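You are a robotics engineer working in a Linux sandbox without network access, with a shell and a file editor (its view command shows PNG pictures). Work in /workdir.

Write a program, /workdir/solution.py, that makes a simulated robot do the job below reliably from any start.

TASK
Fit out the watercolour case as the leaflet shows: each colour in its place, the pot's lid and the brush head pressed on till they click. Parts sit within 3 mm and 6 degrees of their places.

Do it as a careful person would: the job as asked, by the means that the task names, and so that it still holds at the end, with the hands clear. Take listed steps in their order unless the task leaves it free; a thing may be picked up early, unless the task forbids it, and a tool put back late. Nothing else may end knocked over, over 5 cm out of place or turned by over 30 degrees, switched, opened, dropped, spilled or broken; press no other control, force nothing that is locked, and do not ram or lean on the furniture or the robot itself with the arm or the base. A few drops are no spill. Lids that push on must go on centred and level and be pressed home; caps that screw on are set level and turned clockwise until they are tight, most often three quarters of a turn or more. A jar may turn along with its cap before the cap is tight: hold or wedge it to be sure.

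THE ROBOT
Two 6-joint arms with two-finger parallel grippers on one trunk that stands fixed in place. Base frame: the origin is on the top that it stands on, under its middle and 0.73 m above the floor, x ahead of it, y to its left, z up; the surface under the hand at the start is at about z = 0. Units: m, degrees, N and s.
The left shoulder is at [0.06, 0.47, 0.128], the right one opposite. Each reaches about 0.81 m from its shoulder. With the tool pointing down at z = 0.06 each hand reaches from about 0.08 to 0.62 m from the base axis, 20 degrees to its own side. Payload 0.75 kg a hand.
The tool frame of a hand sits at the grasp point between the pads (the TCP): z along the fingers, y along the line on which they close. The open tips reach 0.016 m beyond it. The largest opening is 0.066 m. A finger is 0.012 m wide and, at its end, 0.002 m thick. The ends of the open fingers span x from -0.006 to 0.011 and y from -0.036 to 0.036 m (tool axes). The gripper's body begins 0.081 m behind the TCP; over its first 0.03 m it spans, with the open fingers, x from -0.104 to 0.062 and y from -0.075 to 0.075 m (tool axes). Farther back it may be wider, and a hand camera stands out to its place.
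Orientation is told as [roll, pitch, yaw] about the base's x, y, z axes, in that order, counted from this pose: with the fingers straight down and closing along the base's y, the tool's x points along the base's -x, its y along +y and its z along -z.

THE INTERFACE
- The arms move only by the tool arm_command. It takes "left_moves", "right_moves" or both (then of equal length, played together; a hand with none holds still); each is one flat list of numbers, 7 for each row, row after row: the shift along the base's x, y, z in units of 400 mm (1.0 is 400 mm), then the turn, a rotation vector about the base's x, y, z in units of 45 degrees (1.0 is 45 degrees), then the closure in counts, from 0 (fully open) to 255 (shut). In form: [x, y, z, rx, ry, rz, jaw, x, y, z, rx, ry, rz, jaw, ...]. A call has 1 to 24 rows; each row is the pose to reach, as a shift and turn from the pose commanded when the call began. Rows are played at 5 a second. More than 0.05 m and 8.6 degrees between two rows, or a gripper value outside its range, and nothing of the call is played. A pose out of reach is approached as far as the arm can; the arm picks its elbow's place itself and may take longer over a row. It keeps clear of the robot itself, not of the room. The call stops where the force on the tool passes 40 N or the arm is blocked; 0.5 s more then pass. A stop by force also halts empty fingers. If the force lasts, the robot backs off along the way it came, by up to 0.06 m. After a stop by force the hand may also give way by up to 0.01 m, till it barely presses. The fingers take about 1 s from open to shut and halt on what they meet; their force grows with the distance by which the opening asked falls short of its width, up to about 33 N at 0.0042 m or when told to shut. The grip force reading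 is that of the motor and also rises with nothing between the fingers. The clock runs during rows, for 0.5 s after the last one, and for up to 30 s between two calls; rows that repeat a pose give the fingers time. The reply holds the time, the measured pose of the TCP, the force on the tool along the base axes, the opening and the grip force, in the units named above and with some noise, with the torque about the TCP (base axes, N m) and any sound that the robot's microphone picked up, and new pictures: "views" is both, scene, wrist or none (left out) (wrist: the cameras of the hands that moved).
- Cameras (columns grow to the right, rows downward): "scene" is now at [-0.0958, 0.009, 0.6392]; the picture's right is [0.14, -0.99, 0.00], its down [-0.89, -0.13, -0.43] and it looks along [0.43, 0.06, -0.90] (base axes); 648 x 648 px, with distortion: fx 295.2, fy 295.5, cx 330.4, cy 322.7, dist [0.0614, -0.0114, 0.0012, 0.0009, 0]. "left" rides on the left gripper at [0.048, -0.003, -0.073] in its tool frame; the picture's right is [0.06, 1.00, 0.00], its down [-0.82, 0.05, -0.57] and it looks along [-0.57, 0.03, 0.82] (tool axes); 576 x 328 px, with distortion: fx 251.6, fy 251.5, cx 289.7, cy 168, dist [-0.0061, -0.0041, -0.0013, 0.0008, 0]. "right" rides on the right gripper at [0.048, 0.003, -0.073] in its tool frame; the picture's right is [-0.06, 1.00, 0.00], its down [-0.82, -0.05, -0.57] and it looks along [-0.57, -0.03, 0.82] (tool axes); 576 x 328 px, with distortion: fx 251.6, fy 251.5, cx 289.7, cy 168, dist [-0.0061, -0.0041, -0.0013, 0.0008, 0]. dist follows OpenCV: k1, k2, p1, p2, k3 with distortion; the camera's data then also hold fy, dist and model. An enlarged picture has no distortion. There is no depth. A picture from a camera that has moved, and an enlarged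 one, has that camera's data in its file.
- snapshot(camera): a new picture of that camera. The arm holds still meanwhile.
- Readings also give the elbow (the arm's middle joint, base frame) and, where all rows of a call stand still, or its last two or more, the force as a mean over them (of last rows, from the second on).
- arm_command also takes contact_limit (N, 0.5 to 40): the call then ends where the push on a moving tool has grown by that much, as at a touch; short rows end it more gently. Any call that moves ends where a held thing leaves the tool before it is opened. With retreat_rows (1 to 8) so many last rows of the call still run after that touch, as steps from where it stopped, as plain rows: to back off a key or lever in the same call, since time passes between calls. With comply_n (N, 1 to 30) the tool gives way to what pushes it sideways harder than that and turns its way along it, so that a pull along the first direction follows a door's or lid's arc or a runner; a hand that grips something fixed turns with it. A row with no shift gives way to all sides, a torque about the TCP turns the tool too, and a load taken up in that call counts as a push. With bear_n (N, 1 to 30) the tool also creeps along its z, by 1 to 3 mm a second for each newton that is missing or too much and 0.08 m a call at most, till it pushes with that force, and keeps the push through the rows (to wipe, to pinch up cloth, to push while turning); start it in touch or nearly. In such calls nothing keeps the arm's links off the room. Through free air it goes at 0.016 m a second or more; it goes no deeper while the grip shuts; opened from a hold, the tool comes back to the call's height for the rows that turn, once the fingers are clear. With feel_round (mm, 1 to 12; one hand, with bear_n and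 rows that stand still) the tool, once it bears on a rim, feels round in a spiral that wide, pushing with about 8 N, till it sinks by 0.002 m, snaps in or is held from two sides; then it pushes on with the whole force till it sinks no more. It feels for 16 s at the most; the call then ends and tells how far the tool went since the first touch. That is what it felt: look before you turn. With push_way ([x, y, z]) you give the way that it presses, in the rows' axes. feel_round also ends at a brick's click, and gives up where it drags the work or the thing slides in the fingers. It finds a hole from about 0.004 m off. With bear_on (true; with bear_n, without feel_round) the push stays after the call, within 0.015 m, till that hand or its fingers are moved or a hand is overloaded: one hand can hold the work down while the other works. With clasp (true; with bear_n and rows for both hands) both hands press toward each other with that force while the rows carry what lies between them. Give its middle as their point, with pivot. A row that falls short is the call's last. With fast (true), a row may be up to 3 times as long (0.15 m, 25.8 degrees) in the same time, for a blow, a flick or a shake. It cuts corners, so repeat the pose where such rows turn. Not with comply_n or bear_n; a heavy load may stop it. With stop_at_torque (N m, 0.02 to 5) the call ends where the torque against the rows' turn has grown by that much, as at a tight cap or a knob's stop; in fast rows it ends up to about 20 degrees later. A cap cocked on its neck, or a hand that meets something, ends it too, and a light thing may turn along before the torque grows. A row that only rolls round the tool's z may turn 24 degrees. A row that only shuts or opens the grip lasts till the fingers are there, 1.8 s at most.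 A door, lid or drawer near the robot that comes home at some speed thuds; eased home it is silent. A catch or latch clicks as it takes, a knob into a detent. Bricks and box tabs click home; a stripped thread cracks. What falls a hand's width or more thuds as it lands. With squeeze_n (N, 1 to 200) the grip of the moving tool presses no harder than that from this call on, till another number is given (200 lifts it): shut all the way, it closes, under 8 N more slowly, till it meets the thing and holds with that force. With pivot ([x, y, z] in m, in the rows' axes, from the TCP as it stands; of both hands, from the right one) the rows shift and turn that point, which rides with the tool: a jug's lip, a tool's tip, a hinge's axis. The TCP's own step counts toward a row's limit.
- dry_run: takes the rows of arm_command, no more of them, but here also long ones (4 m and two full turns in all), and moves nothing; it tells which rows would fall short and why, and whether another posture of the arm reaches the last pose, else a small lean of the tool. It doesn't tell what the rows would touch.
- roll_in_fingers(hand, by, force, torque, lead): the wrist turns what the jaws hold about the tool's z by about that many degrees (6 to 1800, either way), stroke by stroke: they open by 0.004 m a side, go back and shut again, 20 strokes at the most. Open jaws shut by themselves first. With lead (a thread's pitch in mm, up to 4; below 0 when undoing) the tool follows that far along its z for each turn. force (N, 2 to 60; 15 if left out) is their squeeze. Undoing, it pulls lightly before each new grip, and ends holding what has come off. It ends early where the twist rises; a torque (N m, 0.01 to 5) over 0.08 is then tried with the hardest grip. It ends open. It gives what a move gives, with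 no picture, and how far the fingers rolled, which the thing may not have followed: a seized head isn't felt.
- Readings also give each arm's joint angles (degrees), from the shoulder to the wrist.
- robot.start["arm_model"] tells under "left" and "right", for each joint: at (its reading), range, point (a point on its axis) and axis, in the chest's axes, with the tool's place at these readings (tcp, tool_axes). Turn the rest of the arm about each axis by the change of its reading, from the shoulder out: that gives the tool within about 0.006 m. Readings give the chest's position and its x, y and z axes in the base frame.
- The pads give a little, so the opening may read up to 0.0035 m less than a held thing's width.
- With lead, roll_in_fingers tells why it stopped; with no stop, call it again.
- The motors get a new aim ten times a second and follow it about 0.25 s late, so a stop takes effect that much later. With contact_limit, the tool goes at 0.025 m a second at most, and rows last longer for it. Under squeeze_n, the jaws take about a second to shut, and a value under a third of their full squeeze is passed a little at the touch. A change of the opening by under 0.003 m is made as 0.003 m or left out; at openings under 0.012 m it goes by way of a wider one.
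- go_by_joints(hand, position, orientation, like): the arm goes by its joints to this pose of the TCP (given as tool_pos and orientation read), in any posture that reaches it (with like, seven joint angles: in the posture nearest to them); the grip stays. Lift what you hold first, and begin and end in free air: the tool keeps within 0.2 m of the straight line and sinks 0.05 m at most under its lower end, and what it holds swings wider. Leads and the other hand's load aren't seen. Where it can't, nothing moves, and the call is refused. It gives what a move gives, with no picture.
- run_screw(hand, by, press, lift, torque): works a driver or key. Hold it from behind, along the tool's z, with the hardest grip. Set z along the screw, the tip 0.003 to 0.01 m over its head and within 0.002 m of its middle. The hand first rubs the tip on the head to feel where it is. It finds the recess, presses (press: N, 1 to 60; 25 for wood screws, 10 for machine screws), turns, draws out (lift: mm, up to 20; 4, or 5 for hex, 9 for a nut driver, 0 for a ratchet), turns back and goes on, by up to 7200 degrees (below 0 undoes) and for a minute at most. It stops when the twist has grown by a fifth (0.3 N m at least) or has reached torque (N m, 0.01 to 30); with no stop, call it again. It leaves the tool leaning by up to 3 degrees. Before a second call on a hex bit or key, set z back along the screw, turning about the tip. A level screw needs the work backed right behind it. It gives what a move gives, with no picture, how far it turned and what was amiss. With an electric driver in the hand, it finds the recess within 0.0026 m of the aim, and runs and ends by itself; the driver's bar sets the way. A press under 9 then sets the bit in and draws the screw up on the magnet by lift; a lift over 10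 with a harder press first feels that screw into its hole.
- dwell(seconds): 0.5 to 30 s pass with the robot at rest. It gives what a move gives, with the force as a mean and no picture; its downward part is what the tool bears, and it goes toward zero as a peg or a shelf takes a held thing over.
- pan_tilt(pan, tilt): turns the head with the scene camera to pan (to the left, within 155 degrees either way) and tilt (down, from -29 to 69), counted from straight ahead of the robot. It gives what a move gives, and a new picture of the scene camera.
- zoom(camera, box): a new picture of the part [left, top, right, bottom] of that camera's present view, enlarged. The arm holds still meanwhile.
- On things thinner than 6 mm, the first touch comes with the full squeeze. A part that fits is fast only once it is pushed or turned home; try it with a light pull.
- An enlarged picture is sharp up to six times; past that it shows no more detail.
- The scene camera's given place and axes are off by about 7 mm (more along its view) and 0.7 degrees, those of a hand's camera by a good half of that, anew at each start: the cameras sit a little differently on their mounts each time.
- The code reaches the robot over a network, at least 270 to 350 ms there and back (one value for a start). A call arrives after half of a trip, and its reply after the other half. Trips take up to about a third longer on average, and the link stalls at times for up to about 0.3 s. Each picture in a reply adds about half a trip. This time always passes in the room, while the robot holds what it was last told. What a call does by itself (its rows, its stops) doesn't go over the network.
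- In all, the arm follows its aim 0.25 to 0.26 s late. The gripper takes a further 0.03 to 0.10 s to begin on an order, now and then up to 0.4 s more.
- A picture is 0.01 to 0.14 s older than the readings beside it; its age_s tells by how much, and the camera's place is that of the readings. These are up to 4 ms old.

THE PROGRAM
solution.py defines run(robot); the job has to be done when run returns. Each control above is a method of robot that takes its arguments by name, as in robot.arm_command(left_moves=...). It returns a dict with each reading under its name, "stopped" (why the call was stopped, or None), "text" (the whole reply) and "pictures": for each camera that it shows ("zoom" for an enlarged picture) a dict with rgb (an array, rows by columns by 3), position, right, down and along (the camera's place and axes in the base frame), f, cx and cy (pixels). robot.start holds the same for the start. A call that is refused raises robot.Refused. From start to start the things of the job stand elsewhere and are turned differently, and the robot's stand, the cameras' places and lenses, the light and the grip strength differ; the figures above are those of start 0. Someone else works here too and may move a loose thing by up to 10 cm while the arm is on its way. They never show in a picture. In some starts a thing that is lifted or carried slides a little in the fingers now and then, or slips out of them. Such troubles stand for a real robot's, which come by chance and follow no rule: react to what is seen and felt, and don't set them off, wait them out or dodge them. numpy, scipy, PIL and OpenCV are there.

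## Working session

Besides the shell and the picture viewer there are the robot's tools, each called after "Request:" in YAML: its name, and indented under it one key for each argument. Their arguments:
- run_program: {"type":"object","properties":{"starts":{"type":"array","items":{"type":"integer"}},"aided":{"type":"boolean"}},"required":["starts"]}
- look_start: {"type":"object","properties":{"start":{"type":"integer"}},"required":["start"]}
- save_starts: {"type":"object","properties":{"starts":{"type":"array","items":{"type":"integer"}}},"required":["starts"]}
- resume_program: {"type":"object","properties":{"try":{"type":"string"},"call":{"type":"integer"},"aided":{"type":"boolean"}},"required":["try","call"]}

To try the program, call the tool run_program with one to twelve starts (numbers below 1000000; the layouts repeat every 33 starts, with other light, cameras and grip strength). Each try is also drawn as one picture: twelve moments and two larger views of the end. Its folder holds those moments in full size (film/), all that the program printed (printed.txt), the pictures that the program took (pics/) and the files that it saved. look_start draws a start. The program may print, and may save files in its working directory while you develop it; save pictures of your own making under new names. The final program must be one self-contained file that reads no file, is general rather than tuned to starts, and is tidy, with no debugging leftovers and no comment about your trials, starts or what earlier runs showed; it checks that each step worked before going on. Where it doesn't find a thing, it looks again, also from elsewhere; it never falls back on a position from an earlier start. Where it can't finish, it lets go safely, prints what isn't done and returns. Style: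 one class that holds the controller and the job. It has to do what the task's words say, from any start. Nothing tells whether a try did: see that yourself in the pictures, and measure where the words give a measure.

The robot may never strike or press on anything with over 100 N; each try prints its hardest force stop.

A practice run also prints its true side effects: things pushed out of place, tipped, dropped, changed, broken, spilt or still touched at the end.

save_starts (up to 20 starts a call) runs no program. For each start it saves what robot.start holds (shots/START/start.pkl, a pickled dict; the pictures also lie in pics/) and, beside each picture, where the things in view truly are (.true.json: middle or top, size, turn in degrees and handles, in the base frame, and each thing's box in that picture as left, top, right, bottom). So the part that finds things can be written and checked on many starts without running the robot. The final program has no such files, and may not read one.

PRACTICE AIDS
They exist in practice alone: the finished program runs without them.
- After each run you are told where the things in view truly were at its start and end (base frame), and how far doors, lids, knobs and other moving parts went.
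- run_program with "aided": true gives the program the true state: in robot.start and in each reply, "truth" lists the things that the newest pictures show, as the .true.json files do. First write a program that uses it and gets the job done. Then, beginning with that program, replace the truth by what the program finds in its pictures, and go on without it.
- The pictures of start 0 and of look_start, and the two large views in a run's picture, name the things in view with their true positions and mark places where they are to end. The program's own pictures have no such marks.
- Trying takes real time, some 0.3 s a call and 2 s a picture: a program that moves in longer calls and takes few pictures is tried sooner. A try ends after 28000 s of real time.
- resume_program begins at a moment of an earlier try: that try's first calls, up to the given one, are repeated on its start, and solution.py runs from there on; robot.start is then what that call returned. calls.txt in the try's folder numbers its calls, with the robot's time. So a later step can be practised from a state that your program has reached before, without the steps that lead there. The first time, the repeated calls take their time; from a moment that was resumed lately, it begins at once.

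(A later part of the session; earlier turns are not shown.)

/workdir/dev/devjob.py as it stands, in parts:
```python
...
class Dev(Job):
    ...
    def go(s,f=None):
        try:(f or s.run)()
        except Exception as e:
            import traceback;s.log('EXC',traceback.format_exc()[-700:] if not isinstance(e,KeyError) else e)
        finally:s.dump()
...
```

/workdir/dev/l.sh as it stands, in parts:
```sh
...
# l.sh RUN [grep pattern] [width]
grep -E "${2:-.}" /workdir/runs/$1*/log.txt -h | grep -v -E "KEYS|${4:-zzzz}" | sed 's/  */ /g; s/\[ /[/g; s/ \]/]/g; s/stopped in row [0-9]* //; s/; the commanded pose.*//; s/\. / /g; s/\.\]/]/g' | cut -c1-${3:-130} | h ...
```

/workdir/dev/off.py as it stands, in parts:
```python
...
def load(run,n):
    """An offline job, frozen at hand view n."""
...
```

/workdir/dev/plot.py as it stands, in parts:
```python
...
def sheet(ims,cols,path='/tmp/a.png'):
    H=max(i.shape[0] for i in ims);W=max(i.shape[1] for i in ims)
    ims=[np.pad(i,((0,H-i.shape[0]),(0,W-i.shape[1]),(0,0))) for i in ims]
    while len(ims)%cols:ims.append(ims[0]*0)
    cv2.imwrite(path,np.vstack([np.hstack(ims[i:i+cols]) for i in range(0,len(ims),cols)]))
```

View /tmp/a.png

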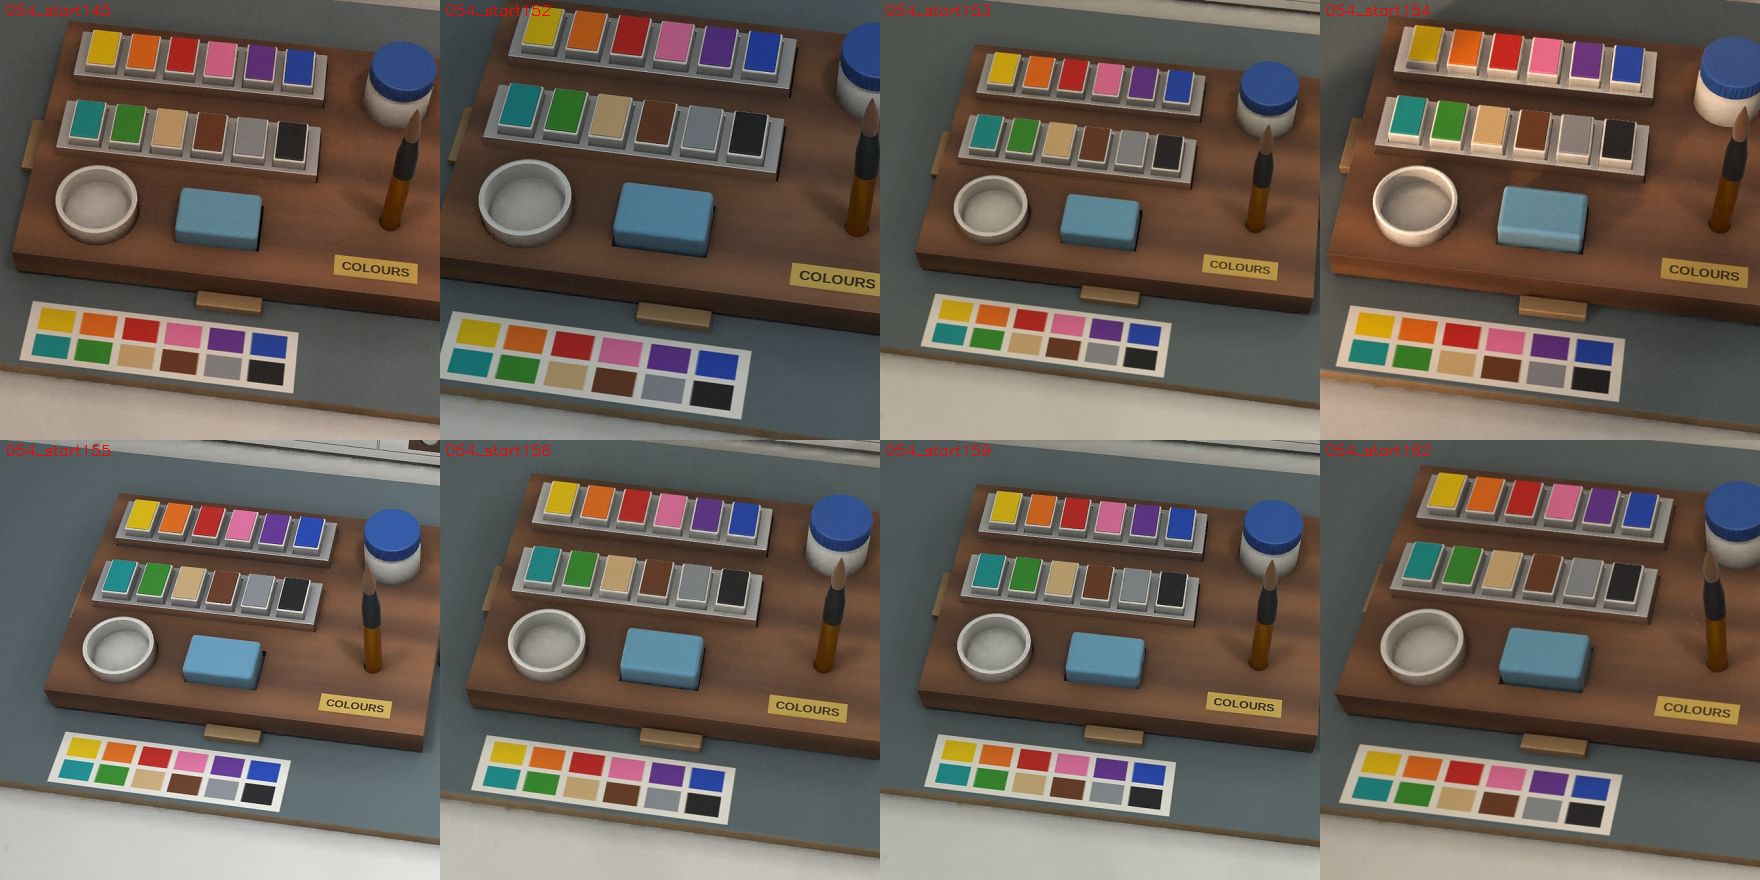

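Request:
run_program:
  starts: [132,133,134,135,136,137,138,139,141,142]

```text
start 132: the program ran to its end; ended at 3086 s after 1402 calls; force stops 0; side effects: none; picture: runs/055_start132/film.png
truly, at the start (base frame, m): pan carrier middle [0.512, -0.074, 0.018], turned -91.0 degrees; pan carrier middle [0.185, -0.22, 0.013], turned -91.0 degrees; yellow paint pan middle [0.213, 0.203, 0.019], turned 167.0 degrees; orange paint pan middle [0.177, 0.283, 0.007], turned 138.0 degrees; red paint pan middle [0.3, 0.349, 0.019], turned -47.0 degrees; pink paint pan middle [0.394, 0.52, 0.007], turned -74.0 degrees; purple paint pan middle [0.209, 0.091, 0.019], turned 162.0 degrees; blue paint pan middle [0.259, 0.456, 0.019], turned -21.0 degrees; teal paint pan middle [0.226, 0.272, 0.019], turned 163.0 degrees; green paint pan middle [0.545, 0.379, 0.007], turned 55.0 degrees; beige paint pan middle [0.32, 0.455, 0.019], turned 7.0 degrees; brown paint pan middle [0.464, 0.502, 0.014], turned -58.0 degrees; grey paint pan middle [0.539, 0.423, 0.01], turned 154.0 degrees; black paint pan middle [0.388, 0.455, 0.019], turned 28.0 degrees; mixing dish middle [0.372, -0.171, 0.021], turned 10.0 degrees; blotting block middle [0.28, -0.168, 0.023], turned 167.0 degrees
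truly, at the end (base frame, m): pan carrier middle [0.359, 0.12, 0.039], turned 90.0 degrees; pan carrier middle [0.181, -0.168, 0.006], turned -90.0 degrees; yellow paint pan middle [0.213, 0.203, 0.019], turned 167.0 degrees; orange paint pan middle [0.177, 0.283, 0.007], turned 138.0 degrees; red paint pan middle [0.3, 0.349, 0.019], turned -47.0 degrees; pink paint pan middle [0.394, 0.52, 0.007], turned -74.0 degrees; purple paint pan middle [0.209, 0.091, 0.019], turned 162.0 degrees; blue paint pan middle [0.259, 0.456, 0.019], turned -21.0 degrees; teal paint pan middle [0.359, 0.185, 0.047], turned 90.0 degrees; green paint pan middle [0.359, 0.159, 0.047], turned -90.0 degrees; beige paint pan middle [0.359, 0.133, 0.047], turned -90.0 degrees; brown paint pan middle [0.359, 0.108, 0.047], turned 89.0 degrees; grey paint pan middle [0.359, 0.082, 0.047], turned 90.0 degrees; black paint pan middle [0.359, 0.055, 0.047], turned -90.0 degrees; mixing dish middle [0.301, 0.17, 0.041], turned -32.0 degrees; blotting block middle [0.299, 0.095, 0.041], turned 90.0 degrees
Trying again: stopped in row 6 (right hand): the held thing left the tool; the commanded pose is now the measured one
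Trying again: stopped in row 6 (right hand): the held thing left the tool; the commanded pose is now the measured one
Trying again: the fingers closed to 0 mm on the carrier
Trying again: the fingers can't get at the far carrier
Trying again: the fingers can't get at the far carrier
Trying again: the fingers can't get at the far carrier
Trying again: the fingers can't get at the far carrier
Trying again: the fingers can't get at the far carrier
Trying again: the fingers can't get at the far carrier
Trying again: the fingers can't get at the far carrier
Trying again: the fingers can't get at the far carrier
Trying again: the fingers can't get at the far carrier
Trying again: the fingers can't get at the far carrier
Trying again: the fingers can't get at the far carrier
Trying again: the fingers can't get at the far carrier
Trying again: the fingers can't get at the far carrier
Trying again: the fingers can't get at the far carrier
Trying again: the fingers can't get at the far carrier
Trying again: the fingers can't get at the far carrier
Trying again: the fingers can't get at the far carrier
Trying again: the fingers can't get at the far carrier
Trying again: the fingers can't get at the far carrier
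Trying again: the fingers can't get at the far carrier
Trying again: the fingers can't get at the far carrier
Trying again: the fingers can't get at the far carrier
Trying again: the fingers can't get at the far carrier
Trying again: the fingers can't get at the far carrier
Trying again: the fingers can't get at the far carrier
Trying again: the fingers can't get at the far carrier
Trying again: the fingers can't get at the far carrier
Trying again: the fingers can't get at the far carrier
Trying again: the fingers can't get at the far carrier
Not done: far carrier, yellow pan, orange pan, red pan, pink pan, purple pan, blue pan, dish

start 133: the program ran to its end; ended at 1306 s after 761 calls; force stops 0; side effects: none; picture: runs/055_start133/film.png
truly, at the start (base frame, m): pan carrier middle [0.471, -0.199, 0.018], turned 82.0 degrees; pan carrier middle [0.405, -0.183, 0.018], turned -90.0 degrees; yellow paint pan middle [0.34, 0.5, 0.015], turned -145.0 degrees; orange paint pan middle [0.205, 0.328, 0.019], turned 159.0 degrees; red paint pan middle [0.539, 0.415, 0.007], turned 172.0 degrees; pink paint pan middle [0.242, 0.513, 0.007], turned 30.0 degrees; purple paint pan middle [0.389, 0.467, 0.019], turned 173.0 degrees; blue paint pan middle [0.389, 0.349, 0.019], turned -96.0 degrees; teal paint pan middle [0.221, 0.396, 0.019], turned 170.0 degrees; green paint pan middle [0.291, 0.453, 0.019], turned 76.0 degrees; beige paint pan middle [0.324, 0.26, 0.019], turned 42.0 degrees; brown paint pan middle [0.435, 0.471, 0.019], turned 10.0 degrees; grey paint pan middle [0.49, 0.406, 0.019], turned 25.0 degrees; black paint pan middle [0.163, 0.222, 0.007], turned 93.0 degrees; mixing dish middle [0.32, -0.135, 0.021], turned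 -169.0 degrees; blotting block middle [0.206, 0.141, 0.023], turned -31.0 degrees
truly, at the end (base frame, m): pan carrier middle [0.358, 0.121, 0.039], turned -90.0 degrees; pan carrier middle [0.418, 0.12, 0.039], turned -90.0 degrees; yellow paint pan middle [0.418, 0.185, 0.047], turned 90.0 degrees; orange paint pan middle [0.418, 0.159, 0.047], turned 90.0 degrees; red paint pan middle [0.418, 0.133, 0.047], turned 89.0 degrees; pink paint pan middle [0.418, 0.107, 0.047], turned 90.0 degrees; purple paint pan middle [0.418, 0.082, 0.047], turned 90.0 degrees; blue paint pan middle [0.418, 0.055, 0.047], turned -90.0 degrees; teal paint pan middle [0.357, 0.186, 0.047], turned 90.0 degrees; green paint pan middle [0.357, 0.16, 0.047], turned -90.0 degrees; beige paint pan middle [0.357, 0.134, 0.047], turned -90.0 degrees; brown paint pan middle [0.357, 0.107, 0.047], turned -90.0 degrees; grey paint pan middle [0.358, 0.082, 0.047], turned -90.0 degrees; black paint pan middle [0.357, 0.056, 0.047], turned 90.0 degrees; mixing dish middle [0.301, 0.17, 0.04], turned -94.0 degrees; blotting block middle [0.301, 0.093, 0.041], turned -90.0 degrees
Trying again: the fingers closed to 0 mm on the carrier
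The case is fitted out.

start 134: the program ran to its end; ended at 1581 s after 840 calls; force stops 0; side effects: none; picture: runs/055_start134/film.png
truly, at the start (base frame, m): pan carrier middle [0.522, -0.249, 0.018], turned 26.0 degrees; pan carrier middle [0.391, -0.242, 0.018], turned -98.0 degrees; yellow paint pan middle [0.457, 0.3, 0.019], turned -40.0 degrees; orange paint pan middle [0.525, 0.485, 0.017], turned -108.0 degrees; red paint pan middle [0.356, 0.498, 0.015], turned -180.0 degrees; pink paint pan middle [0.187, 0.346, 0.013], turned 114.0 degrees; purple paint pan middle [0.372, 0.285, 0.019], turned -78.0 degrees; blue paint pan middle [0.34, 0.438, 0.019], turned 152.0 degrees; teal paint pan middle [0.242, 0.514, 0.007], turned 128.0 degrees; green paint pan middle [0.418, 0.362, 0.019], turned -16.0 degrees; beige paint pan middle [0.209, 0.085, 0.019], turned 9.0 degrees; brown paint pan middle [0.202, 0.206, 0.019], turned 28.0 degrees; grey paint pan middle [0.159, 0.264, 0.007], turned -117.0 degrees; black paint pan middle [0.393, 0.546, 0.007], turned -142.0 degrees; mixing dish middle [0.32, -0.104, 0.021], turned -147.0 degrees; blotting block middle [0.176, -0.162, 0.017], turned -167.0 degrees
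truly, at the end (base frame, m): pan carrier middle [0.357, 0.121, 0.039], turned 90.0 degrees; pan carrier middle [0.417, 0.121, 0.039], turned -90.0 degrees; yellow paint pan middle [0.417, 0.186, 0.047], turned -90.0 degrees; orange paint pan middle [0.417, 0.16, 0.047], turned -90.0 degrees; red paint pan middle [0.417, 0.134, 0.047], turned -90.0 degrees; pink paint pan middle [0.417, 0.109, 0.047], turned -90.0 degrees; purple paint pan middle [0.417, 0.082, 0.047], turned -90.0 degrees; blue paint pan middle [0.417, 0.056, 0.047], turned 90.0 degrees; teal paint pan middle [0.357, 0.186, 0.047], turned 90.0 degrees; green paint pan middle [0.357, 0.16, 0.047], turned -90.0 degrees; beige paint pan middle [0.357, 0.134, 0.047], turned -90.0 degrees; brown paint pan middle [0.357, 0.108, 0.047], turned -90.0 degrees; grey paint pan middle [0.357, 0.082, 0.047], turned 89.0 degrees; black paint pan middle [0.357, 0.056, 0.047], turned 90.0 degrees; mixing dish middle [0.299, 0.17, 0.04], turned 151.0 degrees; blotting block middle [0.299, 0.095, 0.041], turned 90.0 degrees
The case is fitted out.

start 135: the program ran to its end; ended at 1482 s after 802 calls; force stops 0; side effects: none; picture: runs/055_start135/film.png
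truly, at the start (base frame, m): pan carrier middle [0.531, -0.268, 0.017], turned -27.0 degrees; pan carrier middle [0.405, -0.233, 0.018], turned -90.0 degrees; yellow paint pan middle [0.504, 0.097, 0.019], turned 173.0 degrees; orange paint pan middle [0.336, 0.353, 0.019], turned 82.0 degrees; red paint pan middle [0.204, 0.212, 0.019], turned -15.0 degrees; pink paint pan middle [0.261, 0.308, 0.019], turned -131.0 degrees; purple paint pan middle [0.22, 0.261, 0.019], turned -113.0 degrees; blue paint pan middle [0.544, 0.35, 0.007], turned -2.0 degrees; teal paint pan middle [0.219, 0.441, 0.019], turned -10.0 degrees; green paint pan middle [0.164, 0.338, 0.007], turned -161.0 degrees; beige paint pan middle [0.487, 0.201, 0.019], turned 95.0 degrees; brown paint pan middle [0.547, 0.274, 0.007], turned -96.0 degrees; grey paint pan middle [0.363, 0.212, 0.019], turned -133.0 degrees; black paint pan middle [0.27, 0.228, 0.019], turned 176.0 degrees; mixing dish middle [0.211, -0.002, 0.021], turned 158.0 degrees; blotting block middle [0.18, -0.285, 0.017], turned -74.0 degrees
truly, at the end (base frame, m): pan carrier middle [0.358, 0.071, 0.039], turned 90.0 degrees; pan carrier middle [0.418, 0.071, 0.039], turned -90.0 degrees; yellow paint pan middle [0.418, 0.135, 0.047], turned 90.0 degrees; orange paint pan middle [0.418, 0.11, 0.047], turned -90.0 degrees; red paint pan middle [0.418, 0.084, 0.047], turned 90.0 degrees; pink paint pan middle [0.418, 0.058, 0.047], turned -90.0 degrees; purple paint pan middle [0.418, 0.032, 0.047], turned 90.0 degrees; blue paint pan middle [0.417, 0.006, 0.047], turned -90.0 degrees; teal paint pan middle [0.358, 0.136, 0.047], turned -90.0 degrees; green paint pan middle [0.358, 0.11, 0.047], turned -90.0 degrees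; beige paint pan middle [0.358, 0.084, 0.047], turned 90.0 degrees; brown paint pan middle [0.357, 0.058, 0.047], turned -90.0 degrees; grey paint pan middle [0.358, 0.031, 0.047], turned -90.0 degrees; black paint pan middle [0.358, 0.005, 0.047], turned -90.0 degrees; mixing dish middle [0.3, 0.12, 0.04], turned 144.0 degrees; blotting block middle [0.299, 0.045, 0.041], turned 90.0 degrees
The case is fitted out.

start 136: the program ran to its end; ended at 1340 s after 739 calls; force stops 0; side effects: none; picture: runs/055_start136/film.png
truly, at the start (base frame, m): pan carrier middle [0.543, -0.291, 0.015], turned 59.0 degrees; pan carrier middle [0.405, -0.233, 0.018], turned -90.0 degrees; yellow paint pan middle [0.176, 0.021, 0.007], turned 174.0 degrees; orange paint pan middle [0.506, 0.459, 0.012], turned -35.0 degrees; red paint pan middle [0.481, 0.139, 0.019], turned -85.0 degrees; pink paint pan middle [0.188, 0.265, 0.014], turned 75.0 degrees; purple paint pan middle [0.413, 0.478, 0.007], turned 114.0 degrees; blue paint pan middle [0.267, 0.313, 0.019], turned -164.0 degrees; teal paint pan middle [0.216, 0.149, 0.019], turned -60.0 degrees; green paint pan middle [0.541, 0.335, 0.007], turned -145.0 degrees; beige paint pan middle [0.484, 0.054, 0.019], turned 98.0 degrees; brown paint pan middle [0.379, 0.422, 0.019], turned -1.0 degrees; grey paint pan middle [0.505, 0.185, 0.019], turned -49.0 degrees; black paint pan middle [0.465, 0.288, 0.019], turned 58.0 degrees; mixing dish middle [0.205, -0.073, 0.021], turned -20.0 degrees; blotting block middle [0.239, -0.214, 0.023], turned 135.0 degrees
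truly, at the end (base frame, m): pan carrier middle [0.358, 0.07, 0.039], turned 90.0 degrees; pan carrier middle [0.418, 0.07, 0.039], turned 90.0 degrees; yellow paint pan middle [0.418, 0.135, 0.047], turned 90.0 degrees; orange paint pan middle [0.418, 0.109, 0.047], turned -90.0 degrees; red paint pan middle [0.418, 0.083, 0.047], turned -90.0 degrees; pink paint pan middle [0.418, 0.058, 0.047], turned -90.0 degrees; purple paint pan middle [0.418, 0.031, 0.047], turned -90.0 degrees; blue paint pan middle [0.418, 0.005, 0.047], turned -90.0 degrees; teal paint pan middle [0.358, 0.135, 0.047], turned -90.0 degrees; green paint pan middle [0.358, 0.109, 0.047], turned 90.0 degrees; beige paint pan middle [0.358, 0.084, 0.047], turned 90.0 degrees; brown paint pan middle [0.357, 0.057, 0.047], turned -90.0 degrees; grey paint pan middle [0.358, 0.032, 0.047], turned -91.0 degrees; black paint pan middle [0.358, 0.006, 0.047], turned -90.0 degrees; mixing dish middle [0.3, 0.12, 0.04], turned -74.0 degrees; blotting block middle [0.301, 0.043, 0.041], turned -90.0 degrees
The case is fitted out.

start 137: the program ran to its end; ended at 1752 s after 891 calls; force stops 0; side effects: none; picture: runs/055_start137/film.png
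truly, at the start (base frame, m): pan carrier middle [0.475, -0.133, 0.018], turned -90.0 degrees; pan carrier middle [0.405, -0.133, 0.018], turned -90.0 degrees; yellow paint pan middle [0.321, 0.549, 0.015], turned 42.0 degrees; orange paint pan middle [0.179, 0.524, 0.007], turned 116.0 degrees; red paint pan middle [0.535, 0.302, 0.016], turned 98.0 degrees; pink paint pan middle [0.26, 0.396, 0.019], turned -31.0 degrees; purple paint pan middle [0.426, 0.558, 0.012], turned -162.0 degrees; blue paint pan middle [0.514, 0.562, 0.01], turned 134.0 degrees; teal paint pan middle [0.514, 0.48, 0.019], turned -79.0 degrees; green paint pan middle [0.429, 0.337, 0.019], turned -18.0 degrees; beige paint pan middle [0.161, 0.289, 0.007], turned -109.0 degrees; brown paint pan middle [0.16, 0.203, 0.007], turned -55.0 degrees; grey paint pan middle [0.418, 0.472, 0.019], turned 96.0 degrees; black paint pan middle [0.313, 0.46, 0.019], turned -9.0 degrees; mixing dish middle [0.156, -0.065, 0.009], turned -51.0 degrees; blotting block middle [0.327, -0.121, 0.023], turned -157.0 degrees
truly, at the end (base frame, m): pan carrier middle [0.357, 0.171, 0.039], turned -90.0 degrees; pan carrier middle [0.417, 0.171, 0.039], turned -90.0 degrees; yellow paint pan middle [0.417, 0.235, 0.047], turned -90.0 degrees; orange paint pan middle [0.417, 0.209, 0.047], turned -90.0 degrees; red paint pan middle [0.417, 0.184, 0.047], turned -91.0 degrees; pink paint pan middle [0.417, 0.158, 0.047], turned -90.0 degrees; purple paint pan middle [0.417, 0.132, 0.047], turned 90.0 degrees; blue paint pan middle [0.417, 0.106, 0.047], turned 90.0 degrees; teal paint pan middle [0.357, 0.235, 0.047], turned -90.0 degrees; green paint pan middle [0.357, 0.209, 0.047], turned -90.0 degrees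; beige paint pan middle [0.357, 0.183, 0.047], turned -90.0 degrees; brown paint pan middle [0.357, 0.157, 0.047], turned -90.0 degrees; grey paint pan middle [0.357, 0.132, 0.047], turned 90.0 degrees; black paint pan middle [0.357, 0.106, 0.047], turned -90.0 degrees; mixing dish middle [0.3, 0.22, 0.04], turned -131.0 degrees; blotting block middle [0.3, 0.145, 0.041], turned 90.0 degrees
Trying again: the fingers closed to 2 mm on the carrier
The case is fitted out.

start 138: the program ran to its end; ended at 1430 s after 769 calls; force stops 0; side effects: none; picture: runs/055_start138/film.png
truly, at the start (base frame, m): pan carrier middle [0.521, -0.241, 0.018], turned 120.0 degrees; pan carrier middle [0.405, -0.183, 0.018], turned -90.0 degrees; yellow paint pan middle [0.399, 0.521, 0.007], turned -18.0 degrees; orange paint pan middle [0.443, 0.505, 0.013], turned 22.0 degrees; red paint pan middle [0.201, 0.079, 0.019], turned -19.0 degrees; pink paint pan middle [0.548, 0.426, 0.007], turned -84.0 degrees; purple paint pan middle [0.228, 0.018, 0.019], turned 102.0 degrees; blue paint pan middle [0.54, 0.47, 0.007], turned -76.0 degrees; teal paint pan middle [0.248, 0.408, 0.019], turned 117.0 degrees; green paint pan middle [0.179, 0.304, 0.007], turned 77.0 degrees; beige paint pan middle [0.265, 0.51, 0.007], turned 67.0 degrees; brown paint pan middle [0.442, 0.243, 0.019], turned 89.0 degrees; grey paint pan middle [0.323, 0.468, 0.019], turned 77.0 degrees; black paint pan middle [0.501, 0.085, 0.019], turned 1.0 degrees; mixing dish middle [0.255, -0.188, 0.021], turned -120.0 degrees; blotting block middle [0.206, 0.15, 0.023], turned 167.0 degrees
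truly, at the end (base frame, m): pan carrier middle [0.357, 0.121, 0.039], turned -90.0 degrees; pan carrier middle [0.417, 0.121, 0.039], turned -90.0 degrees; yellow paint pan middle [0.416, 0.186, 0.047], turned -90.0 degrees; orange paint pan middle [0.416, 0.16, 0.047], turned -90.0 degrees; red paint pan middle [0.417, 0.134, 0.047], turned -90.0 degrees; pink paint pan middle [0.416, 0.109, 0.047], turned -90.0 degrees; purple paint pan middle [0.417, 0.082, 0.047], turned 90.0 degrees; blue paint pan middle [0.417, 0.057, 0.047], turned 90.0 degrees; teal paint pan middle [0.357, 0.186, 0.047], turned 90.0 degrees; green paint pan middle [0.357, 0.16, 0.047], turned 90.0 degrees; beige paint pan middle [0.357, 0.134, 0.047], turned 90.0 degrees; brown paint pan middle [0.357, 0.108, 0.047], turned 90.0 degrees; grey paint pan middle [0.357, 0.082, 0.047], turned 90.0 degrees; black paint pan middle [0.357, 0.056, 0.047], turned -90.0 degrees; mixing dish middle [0.299, 0.17, 0.04], turned 158.0 degrees; blotting block middle [0.3, 0.095, 0.041], turned 90.0 degrees
The case is fitted out.

start 139: the program ran to its end; ended at 1332 s after 731 calls; force stops 0; side effects: none; picture: runs/055_start139/film.png
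truly, at the start (base frame, m): pan carrier middle [0.543, -0.255, 0.015], turned -169.0 degrees; pan carrier middle [0.405, -0.183, 0.018], turned -90.0 degrees; yellow paint pan middle [0.366, 0.464, 0.019], turned -154.0 degrees; orange paint pan middle [0.42, 0.362, 0.019], turned -136.0 degrees; red paint pan middle [0.219, 0.417, 0.019], turned 17.0 degrees; pink paint pan middle [0.47, 0.44, 0.019], turned -89.0 degrees; purple paint pan middle [0.479, 0.537, 0.007], turned 77.0 degrees; blue paint pan middle [0.519, 0.484, 0.019], turned -5.0 degrees; teal paint pan middle [0.553, 0.374, 0.007], turned -145.0 degrees; green paint pan middle [0.266, 0.489, 0.019], turned -111.0 degrees; beige paint pan middle [0.416, 0.526, 0.007], turned -138.0 degrees; brown paint pan middle [0.193, 0.168, 0.015], turned -135.0 degrees; grey paint pan middle [0.364, 0.342, 0.019], turned -93.0 degrees; black paint pan middle [0.499, 0.215, 0.019], turned -54.0 degrees; mixing dish middle [0.5, -0.072, 0.021], turned 89.0 degrees; blotting block middle [0.181, 0.104, 0.018], turned 141.0 degrees
truly, at the end (base frame, m): pan carrier middle [0.358, 0.121, 0.039], turned -90.0 degrees; pan carrier middle [0.418, 0.12, 0.039], turned 90.0 degrees; yellow paint pan middle [0.417, 0.186, 0.047], turned 90.0 degrees; orange paint pan middle [0.417, 0.159, 0.047], turned 90.0 degrees; red paint pan middle [0.417, 0.134, 0.047], turned 90.0 degrees; pink paint pan middle [0.418, 0.107, 0.047], turned -90.0 degrees; purple paint pan middle [0.418, 0.081, 0.047], turned 90.0 degrees; blue paint pan middle [0.418, 0.055, 0.047], turned -90.0 degrees; teal paint pan middle [0.358, 0.185, 0.047], turned 90.0 degrees; green paint pan middle [0.358, 0.16, 0.047], turned 90.0 degrees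; beige paint pan middle [0.358, 0.133, 0.047], turned 90.0 degrees; brown paint pan middle [0.358, 0.108, 0.047], turned -91.0 degrees; grey paint pan middle [0.358, 0.082, 0.047], turned -90.0 degrees; black paint pan middle [0.357, 0.056, 0.047], turned -91.0 degrees; mixing dish middle [0.301, 0.17, 0.04], turned 59.0 degrees; blotting block middle [0.3, 0.094, 0.041], turned -90.0 degrees
The case is fitted out.

start 141: the program ran to its end; ended at 1802 s after 1040 calls; force stops 2, the hardest at 41 N; side effects: none; picture: runs/055_start141/film.png
truly, at the start (base frame, m): pan carrier middle [0.61, -0.215, 0.006], turned -89.0 degrees; pan carrier middle [0.4, -0.133, 0.018], turned -17.0 degrees; yellow paint pan middle [0.503, 0.208, 0.019], turned 135.0 degrees; orange paint pan middle [0.377, 0.499, 0.015], turned 49.0 degrees; red paint pan middle [0.16, 0.317, 0.007], turned 11.0 degrees; pink paint pan middle [0.415, 0.401, 0.019], turned 54.0 degrees; purple paint pan middle [0.215, 0.514, 0.007], turned -20.0 degrees; blue paint pan middle [0.226, 0.444, 0.019], turned 47.0 degrees; teal paint pan middle [0.442, 0.334, 0.019], turned -130.0 degrees; green paint pan middle [0.438, 0.245, 0.019], turned 179.0 degrees; beige paint pan middle [0.493, 0.373, 0.019], turned -170.0 degrees; brown paint pan middle [0.518, 0.489, 0.019], turned -85.0 degrees; grey paint pan middle [0.25, 0.348, 0.019], turned 42.0 degrees; black paint pan middle [0.296, 0.509, 0.01], turned 111.0 degrees; mixing dish middle [0.168, -0.088, 0.009], turned 161.0 degrees; blotting block middle [0.201, 0.089, 0.023], turned -119.0 degrees
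truly, at the end (base frame, m): pan carrier middle [0.357, 0.12, 0.039], turned -90.0 degrees; pan carrier middle [0.417, 0.12, 0.039], turned 90.0 degrees; yellow paint pan middle [0.417, 0.185, 0.047], turned -90.0 degrees; orange paint pan middle [0.417, 0.159, 0.047], turned -90.0 degrees; red paint pan middle [0.416, 0.133, 0.047], turned 90.0 degrees; pink paint pan middle [0.417, 0.107, 0.047], turned 90.0 degrees; purple paint pan middle [0.417, 0.081, 0.047], turned -90.0 degrees; blue paint pan middle [0.416, 0.055, 0.047], turned -90.0 degrees; teal paint pan middle [0.357, 0.185, 0.047], turned 90.0 degrees; green paint pan middle [0.357, 0.159, 0.047], turned 90.0 degrees; beige paint pan middle [0.357, 0.133, 0.047], turned 89.0 degrees; brown paint pan middle [0.357, 0.107, 0.047], turned -90.0 degrees; grey paint pan middle [0.357, 0.081, 0.047], turned 89.0 degrees; black paint pan middle [0.357, 0.055, 0.047], turned -90.0 degrees; mixing dish middle [0.299, 0.17, 0.04], turned 25.0 degrees; blotting block middle [0.3, 0.094, 0.041], turned -90.0 degrees
Trying again: stopped in row 3 (left hand): the force on the tool passed its limit at 40 N (the readings are from after the stop); the commanded pose is now the measured one
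Trying again: stopped in row 3 (left hand): the force on the tool passed its limit at 41 N (the readings are from after the stop); the commanded pose is now the measured one
The case is fitted out.

start 142: the program ran to its end; ended at 9051 s after 3731 calls; force stops 0; side effects: none; picture: runs/055_start142/film.png
truly, at the start (base frame, m): pan carrier middle [0.475, -0.133, 0.018], turned -90.0 degrees; pan carrier middle [0.405, -0.133, 0.018], turned -90.0 degrees; yellow paint pan middle [0.211, 0.081, 0.019], turned 3.0 degrees; orange paint pan middle [0.365, 0.443, 0.019], turned -17.0 degrees; red paint pan middle [0.171, 0.319, 0.007], turned 36.0 degrees; pink paint pan middle [0.323, 0.501, 0.019], turned 44.0 degrees; purple paint pan middle [0.421, 0.499, 0.019], turned 11.0 degrees; blue paint pan middle [0.483, 0.242, 0.019], turned -7.0 degrees; teal paint pan middle [0.495, 0.371, 0.019], turned 174.0 degrees; green paint pan middle [0.226, 0.343, 0.019], turned 172.0 degrees; beige paint pan middle [0.518, 0.008, 0.019], turned 126.0 degrees; brown paint pan middle [0.397, 0.594, 0.007], turned -107.0 degrees; grey paint pan middle [0.415, 0.447, 0.019], turned -63.0 degrees; black paint pan middle [0.174, 0.4, 0.007], turned 103.0 degrees; mixing dish middle [0.566, -0.163, 0.009], turned -97.0 degrees; blotting block middle [0.166, 0.137, 0.011], turned -157.0 degrees
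truly, at the end (base frame, m): pan carrier middle [0.487, -0.132, 0.018], turned -89.0 degrees; pan carrier middle [0.424, -0.133, 0.018], turned -86.0 degrees; yellow paint pan middle [0.211, 0.081, 0.019], turned 3.0 degrees; orange paint pan middle [0.365, 0.443, 0.019], turned -17.0 degrees; red paint pan middle [0.171, 0.319, 0.007], turned 36.0 degrees; pink paint pan middle [0.323, 0.501, 0.019], turned 44.0 degrees; purple paint pan middle [0.421, 0.499, 0.019], turned 11.0 degrees; blue paint pan middle [0.483, 0.242, 0.019], turned -7.0 degrees; teal paint pan middle [0.495, 0.371, 0.019], turned 174.0 degrees; green paint pan middle [0.226, 0.343, 0.019], turned 172.0 degrees; beige paint pan middle [0.518, 0.008, 0.019], turned 125.0 degrees; brown paint pan middle [0.397, 0.594, 0.007], turned -107.0 degrees; grey paint pan middle [0.415, 0.447, 0.019], turned -63.0 degrees; black paint pan middle [0.174, 0.4, 0.007], turned 103.0 degrees; mixing dish middle [0.3, 0.221, 0.04], turned 58.0 degrees; blotting block middle [0.299, 0.143, 0.041], turned 90.0 degrees
er
Trying again: the fingers closed to 0 mm on the carrier
Trying again: the dish is not where it was
Trying again: the fingers closed to 0 mm on the carrier
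Trying again: the fingers closed to 0 mm on the carrier
Trying again: the fingers closed to 0 mm on the carrier
Trying again: the fingers closed to 0 mm on the carrier
Trying again: the fingers closed to 0 mm on the carrier
Trying again: the fingers closed to 0 mm on the carrier
Trying again: the fingers closed to 0 mm on the carrier
Trying again: the fingers closed to 0 mm on the carrier
Trying again: the near carrier is not to be found
Trying again: the fingers closed to 0 mm on the carrier
Trying again: the fingers closed to 0 mm on the carrier
Trying again: the fingers closed to 0 mm on the carrier
Trying again: the fingers closed to 0 mm on the carrier
Trying again: the fingers closed to 0 mm on the carrier
Trying again: the fingers closed to 0 mm on the carrier
Trying again: the fingers closed to 0 mm on the carrier
Trying again: the fingers closed to 0 mm on the carrier
Trying again: the fingers closed to 0 mm on the carrier
Trying again: the fingers closed to 0 mm on the carrier
Trying again: the fingers closed to 0 mm on the carrier
Trying again: the fingers closed to 0 mm on the carrier
Trying again: the fingers closed to 0 mm on the carrier
Trying again: the fingers closed to 0 mm on the carrier
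Trying again: the fingers closed to 0 mm on the carrier
Trying again: the fingers closed to 0 mm on the carrier
Trying again: the fingers closed to 0 mm on the carrier
Trying again: the fingers closed to 0 mm on the carrier
Trying again: the fingers closed to 0 mm on the carrier
Trying again: the fingers closed to 0 mm on the carrier
Trying again: the far carrier is not to be found
Trying again: the fingers closed to 0 mm on the carrier
Trying again: the fingers closed to 0 mm on the carrier
Trying again: the fingers closed to 0 mm on the carrier
Trying again: the fingers closed to 0 mm on the carrier
Trying again: stopped in row 3 (right hand): the held thing left the tool; the commanded pose is now the measured one
Trying again: the fingers closed to 0 mm on the carrier
Trying again: the fingers closed to 0 mm on the carrier
Trying again: the fingers closed to 0 mm on the carrier
Trying again: the fingers closed to 0 mm on the carrier
Not done: far carrier, near carrier, yellow pan, orange pan, red pan, pink pan, purple pan, blue pan, teal pan, green pan, beige pan, brown pan, grey pan, black pan
```

```bash
cd /workdir/dev; head -30 ../runs/055_start142/printed.txt; cat > t39.py <<'P'
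import glob,json,os,numpy as np,cv2,sys
from plot import sheet
r='/workdir/runs/'+sys.argv[1];lo,hi=int(sys.argv[2]),int(sys.argv[3])
F=sorted(glob.glob(r+'/pics/*_zoom.json'),key=lambda f:int(os.path.basename(f).split('_')[0]));ims=[]
for f in F:
    n=int(os.path.basename(f).split('_')[0]);j=json.load(open(f))
    if lo<=n<=hi and j['position'][2]<0.55:
        im=cv2.resize(cv2.imread(f[:-4]+'png'),(432,245),interpolation=cv2.INTER_AREA);cv2.putText(im,'%d %s'%(n,np.round(np.array(j['position'])*1000).astype(int)),(5,15),0,.5,(0,255,255));ims.append(im)
print(len(ims));sheet(ims[:16],4)
P
python3 t39.py 055_start142 54 330; awk '$1>50 && $1<140' ../runs/055_start142/calls.txt | awk '{printf "%s:%s:%s ", $1,$2,substr($4,1,1)}'
```

```text
Trying again: the fingers closed to 0 mm on the carrier
Trying again: the fingers closed to 0 mm on the carrier
Trying again: the fingers closed to 0 mm on the carrier
Trying again: the fingers closed to 0 mm on the carrier
Trying again: the fingers closed to 0 mm on the carrier
Trying again: the fingers closed to 0 mm on the carrier
Trying again: the fingers closed to 0 mm on the carrier
Trying again: stopped in row 4 (right hand): the held thing left the tool; the commanded pose is now the measured one
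Trying again: the fingers closed to 0 mm on the carrier
Trying again: the fingers closed to 0 mm on the carrier
Trying again: the fingers closed to 0 mm on the carrier
Trying again: the fingers closed to 0 mm on the carrier
Trying again: the dish is not where it was
Trying again: the fingers closed to 0 mm on the carrier
Trying again: the fingers closed to 0 mm on the carrier
Trying again: the fingers closed to 0 mm on the carrier
Trying again: the fingers closed to 0 mm on the carrier
Trying again: the fingers closed to 0 mm on the carrier
Trying again: the fingers closed to 0 mm on the carrier
Trying again: the fingers closed to 0 mm on the carrier
Trying again: the fingers closed to 0 mm on the carrier
Trying again: the near carrier is not to be found
Trying again: the fingers closed to 0 mm on the carrier
Trying again: the fingers closed to 0 mm on the carrier
Trying again: the fingers closed to 0 mm on the carrier
Trying again: the fingers closed to 0 mm on the carrier
Trying again: the fingers closed to 0 mm on the carrier
Trying again: the fingers closed to 0 mm on the carrier
Trying again: the fingers closed to 0 mm on the carrier
Trying again: the fingers closed to 0 mm on the carrier
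22
51:116.2:z 52:116.7:z 53:117.2:z 54:117.7:z 55:118.3:z 56:148.8:z 57:149.3:z 58:149.8:z 59:150.3:z 60:150.8:z 61:151.3:z 62:151.8:z 63:152.3:z 64:152.8:z 65:153.3:z 66:153.9:z 67:154.4:z 68:160.2:a 69:165.9:a 70:167.3:a 71:167.7:z 72:170.6:a 73:173.6:a 74:174.0:z 75:182.8:a 76:183.8:a 77:185.2:a 78:189.9:a 79:190.2:z 80:193.1:a 81:194.6:a 82:196.4:a 83:197.9:a 84:199.8:a 85:201.4:a 86:202.9:a 87:205.3:a 88:210.1:a 89:210.4:z 90:211.0:z 91:211.5:z 92:212.0:z 93:212.5:z 94:213.1:z 95:213.6:z 96:214.1:z 97:214.6:z 98:245.1:z 99:245.6:z 100:246.2:z 101:246.7:z 102:247.1:z 103:247.6:z 104:248.2:z 105:248.7:z 106:249.2:z 107:249.7:z 108:250.2:z 109:250.7:z 110:255.2:a 111:260.9:a 112:262.0:a 113:262.3:z 114:265.0:a 115:268.1:a 116:268.4:z 117:277.1:a 118:278.5:a 119:280.4:a 120:285.0:a 121:285.4:z 122:288.2:a 123:289.7:a 124:291.5:a 125:293.0:a 126:294.5:a 127:295.9:a 128:297.8:a 129:299.4:a 130:300.9:a 131:303.4:a 132:308.1:a 133:308.5:z 134:309.1:z 135:309.6:z 136:310.1:z 137:310.6:z 138:311.2:z 139:311.9:z 
```

View /tmp/a.png

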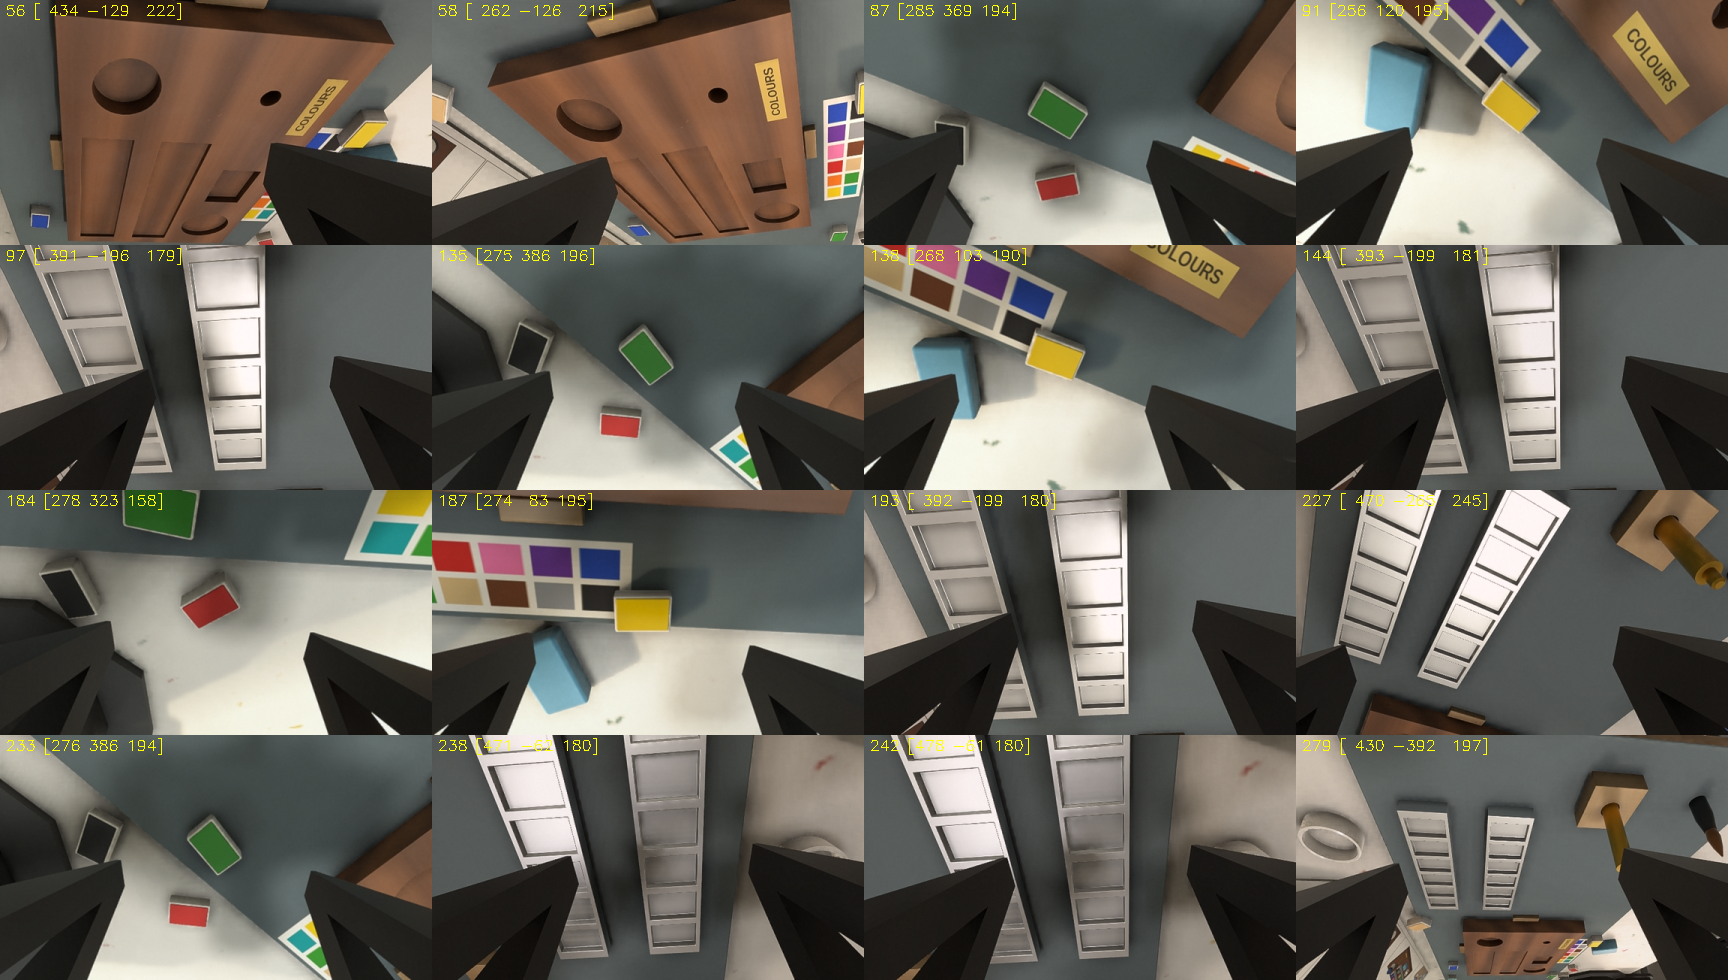

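```bash
cd /workdir; cat > solution.py <<'P'
import sys
sys.path.insert(0,'/workdir');sys.path.insert(0,'/workdir/dev')
from devjob import *
class D(Dev):
    def survey(s):
        if getattr(s,'nt',0)>=2:raise KeyError('enough')
        super().survey()
    def review(s):raise KeyError('done')
def run(robot):
    J=D(robot);J.limit=1;J.sweep=False;J.only={'far carrier','near carrier'};J.go()
P
grep -hE "closed to|left the tool" runs/0[45]*/log.txt | grep TROUBLE | sed 's/^[0-9]* [0-9]*s //' | cut -c1-60 | sed 's/row [0-9]*//' | sort | uniq -c | sort -rn | head -20
```

```text
     14 TROUBLE the fingers closed to 0 mm on the carrier
     13 TROUBLE the fingers closed to 36 mm on the pan
      7 TROUBLE the fingers closed to 35 mm on the pan
      3 TROUBLE stopped in  (left hand): the held thing left th
      2 TROUBLE stopped in  (right hand): the held thing left t
      2 TROUBLE stopped in  (right hand): the held thing left 
      2 TROUBLE stopped in  (left hand): the held thing left t
      1 TROUBLE the fingers closed to 20 mm on the pan
      1 TROUBLE the fingers closed to 0 mm on the pot
```

Request:
run_program:
  starts: [142,132]
  aided: true

```text
start 142: the program ran to its end; ended at 256 s after 111 calls; force stops 0; side effects: none; picture: runs/056_start142/film.png
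truly, at the start (base frame, m): pan carrier middle [0.475, -0.133, 0.018], turned -90.0 degrees; pan carrier middle [0.405, -0.133, 0.018], turned -90.0 degrees; yellow paint pan middle [0.211, 0.081, 0.019], turned 3.0 degrees; orange paint pan middle [0.365, 0.443, 0.019], turned -17.0 degrees; red paint pan middle [0.171, 0.319, 0.007], turned 36.0 degrees; pink paint pan middle [0.323, 0.501, 0.019], turned 44.0 degrees; purple paint pan middle [0.421, 0.499, 0.019], turned 11.0 degrees; blue paint pan middle [0.483, 0.242, 0.019], turned -7.0 degrees; teal paint pan middle [0.495, 0.371, 0.019], turned 174.0 degrees; green paint pan middle [0.226, 0.343, 0.019], turned 172.0 degrees; beige paint pan middle [0.518, 0.008, 0.019], turned 126.0 degrees; brown paint pan middle [0.397, 0.594, 0.007], turned -107.0 degrees; grey paint pan middle [0.415, 0.447, 0.019], turned -63.0 degrees; black paint pan middle [0.174, 0.4, 0.007], turned 103.0 degrees; mixing dish middle [0.566, -0.163, 0.009], turned -97.0 degrees; blotting block middle [0.166, 0.137, 0.011], turned -157.0 degrees
truly, at the end (base frame, m): pan carrier middle [0.475, -0.133, 0.018], turned -90.0 degrees; pan carrier middle [0.407, -0.133, 0.018], turned -90.0 degrees; yellow paint pan middle [0.211, 0.081, 0.019], turned 3.0 degrees; orange paint pan middle [0.365, 0.443, 0.019], turned -17.0 degrees; red paint pan middle [0.171, 0.319, 0.007], turned 36.0 degrees; pink paint pan middle [0.323, 0.501, 0.019], turned 44.0 degrees; purple paint pan middle [0.421, 0.499, 0.019], turned 11.0 degrees; blue paint pan middle [0.483, 0.242, 0.019], turned -7.0 degrees; teal paint pan middle [0.495, 0.371, 0.019], turned 174.0 degrees; green paint pan middle [0.226, 0.343, 0.019], turned 172.0 degrees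; beige paint pan middle [0.518, 0.008, 0.019], turned 126.0 degrees; brown paint pan middle [0.397, 0.594, 0.007], turned -107.0 degrees; grey paint pan middle [0.415, 0.447, 0.019], turned -63.0 degrees; black paint pan middle [0.174, 0.4, 0.007], turned 103.0 degrees; mixing dish middle [0.566, -0.163, 0.009], turned -97.0 degrees; blotting block middle [0.166, 0.137, 0.011], turned -157.0 degrees

start 132: the program ran to its end; ended at 340 s after 151 calls; force stops 0; side effects: none; picture: runs/056_start132/film.png
truly, at the start (base frame, m): pan carrier middle [0.512, -0.074, 0.018], turned -91.0 degrees; pan carrier middle [0.185, -0.22, 0.013], turned -91.0 degrees; yellow paint pan middle [0.213, 0.203, 0.019], turned 167.0 degrees; orange paint pan middle [0.177, 0.283, 0.007], turned 138.0 degrees; red paint pan middle [0.3, 0.349, 0.019], turned -47.0 degrees; pink paint pan middle [0.394, 0.52, 0.007], turned -74.0 degrees; purple paint pan middle [0.209, 0.091, 0.019], turned 162.0 degrees; blue paint pan middle [0.259, 0.456, 0.019], turned -21.0 degrees; teal paint pan middle [0.226, 0.272, 0.019], turned 163.0 degrees; green paint pan middle [0.545, 0.379, 0.007], turned 55.0 degrees; beige paint pan middle [0.32, 0.455, 0.019], turned 7.0 degrees; brown paint pan middle [0.464, 0.502, 0.014], turned -58.0 degrees; grey paint pan middle [0.539, 0.423, 0.01], turned 154.0 degrees; black paint pan middle [0.388, 0.455, 0.019], turned 28.0 degrees; mixing dish middle [0.372, -0.171, 0.021], turned 10.0 degrees; blotting block middle [0.28, -0.168, 0.023], turned 167.0 degrees
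truly, at the end (base frame, m): pan carrier middle [0.417, 0.12, 0.039], turned 90.0 degrees; pan carrier middle [0.358, 0.119, 0.039], turned 90.0 degrees; yellow paint pan middle [0.213, 0.203, 0.019], turned 167.0 degrees; orange paint pan middle [0.177, 0.283, 0.007], turned 138.0 degrees; red paint pan middle [0.3, 0.349, 0.019], turned -47.0 degrees; pink paint pan middle [0.394, 0.52, 0.007], turned -74.0 degrees; purple paint pan middle [0.209, 0.091, 0.019], turned 162.0 degrees; blue paint pan middle [0.259, 0.456, 0.019], turned -21.0 degrees; teal paint pan middle [0.226, 0.272, 0.019], turned 163.0 degrees; green paint pan middle [0.545, 0.379, 0.007], turned 55.0 degrees; beige paint pan middle [0.32, 0.455, 0.019], turned 7.0 degrees; brown paint pan middle [0.464, 0.502, 0.014], turned -59.0 degrees; grey paint pan middle [0.539, 0.423, 0.01], turned 154.0 degrees; black paint pan middle [0.388, 0.455, 0.019], turned 28.0 degrees; mixing dish middle [0.372, -0.171, 0.021], turned 10.0 degrees; blotting block middle [0.28, -0.168, 0.023], turned 167.0 degrees
```

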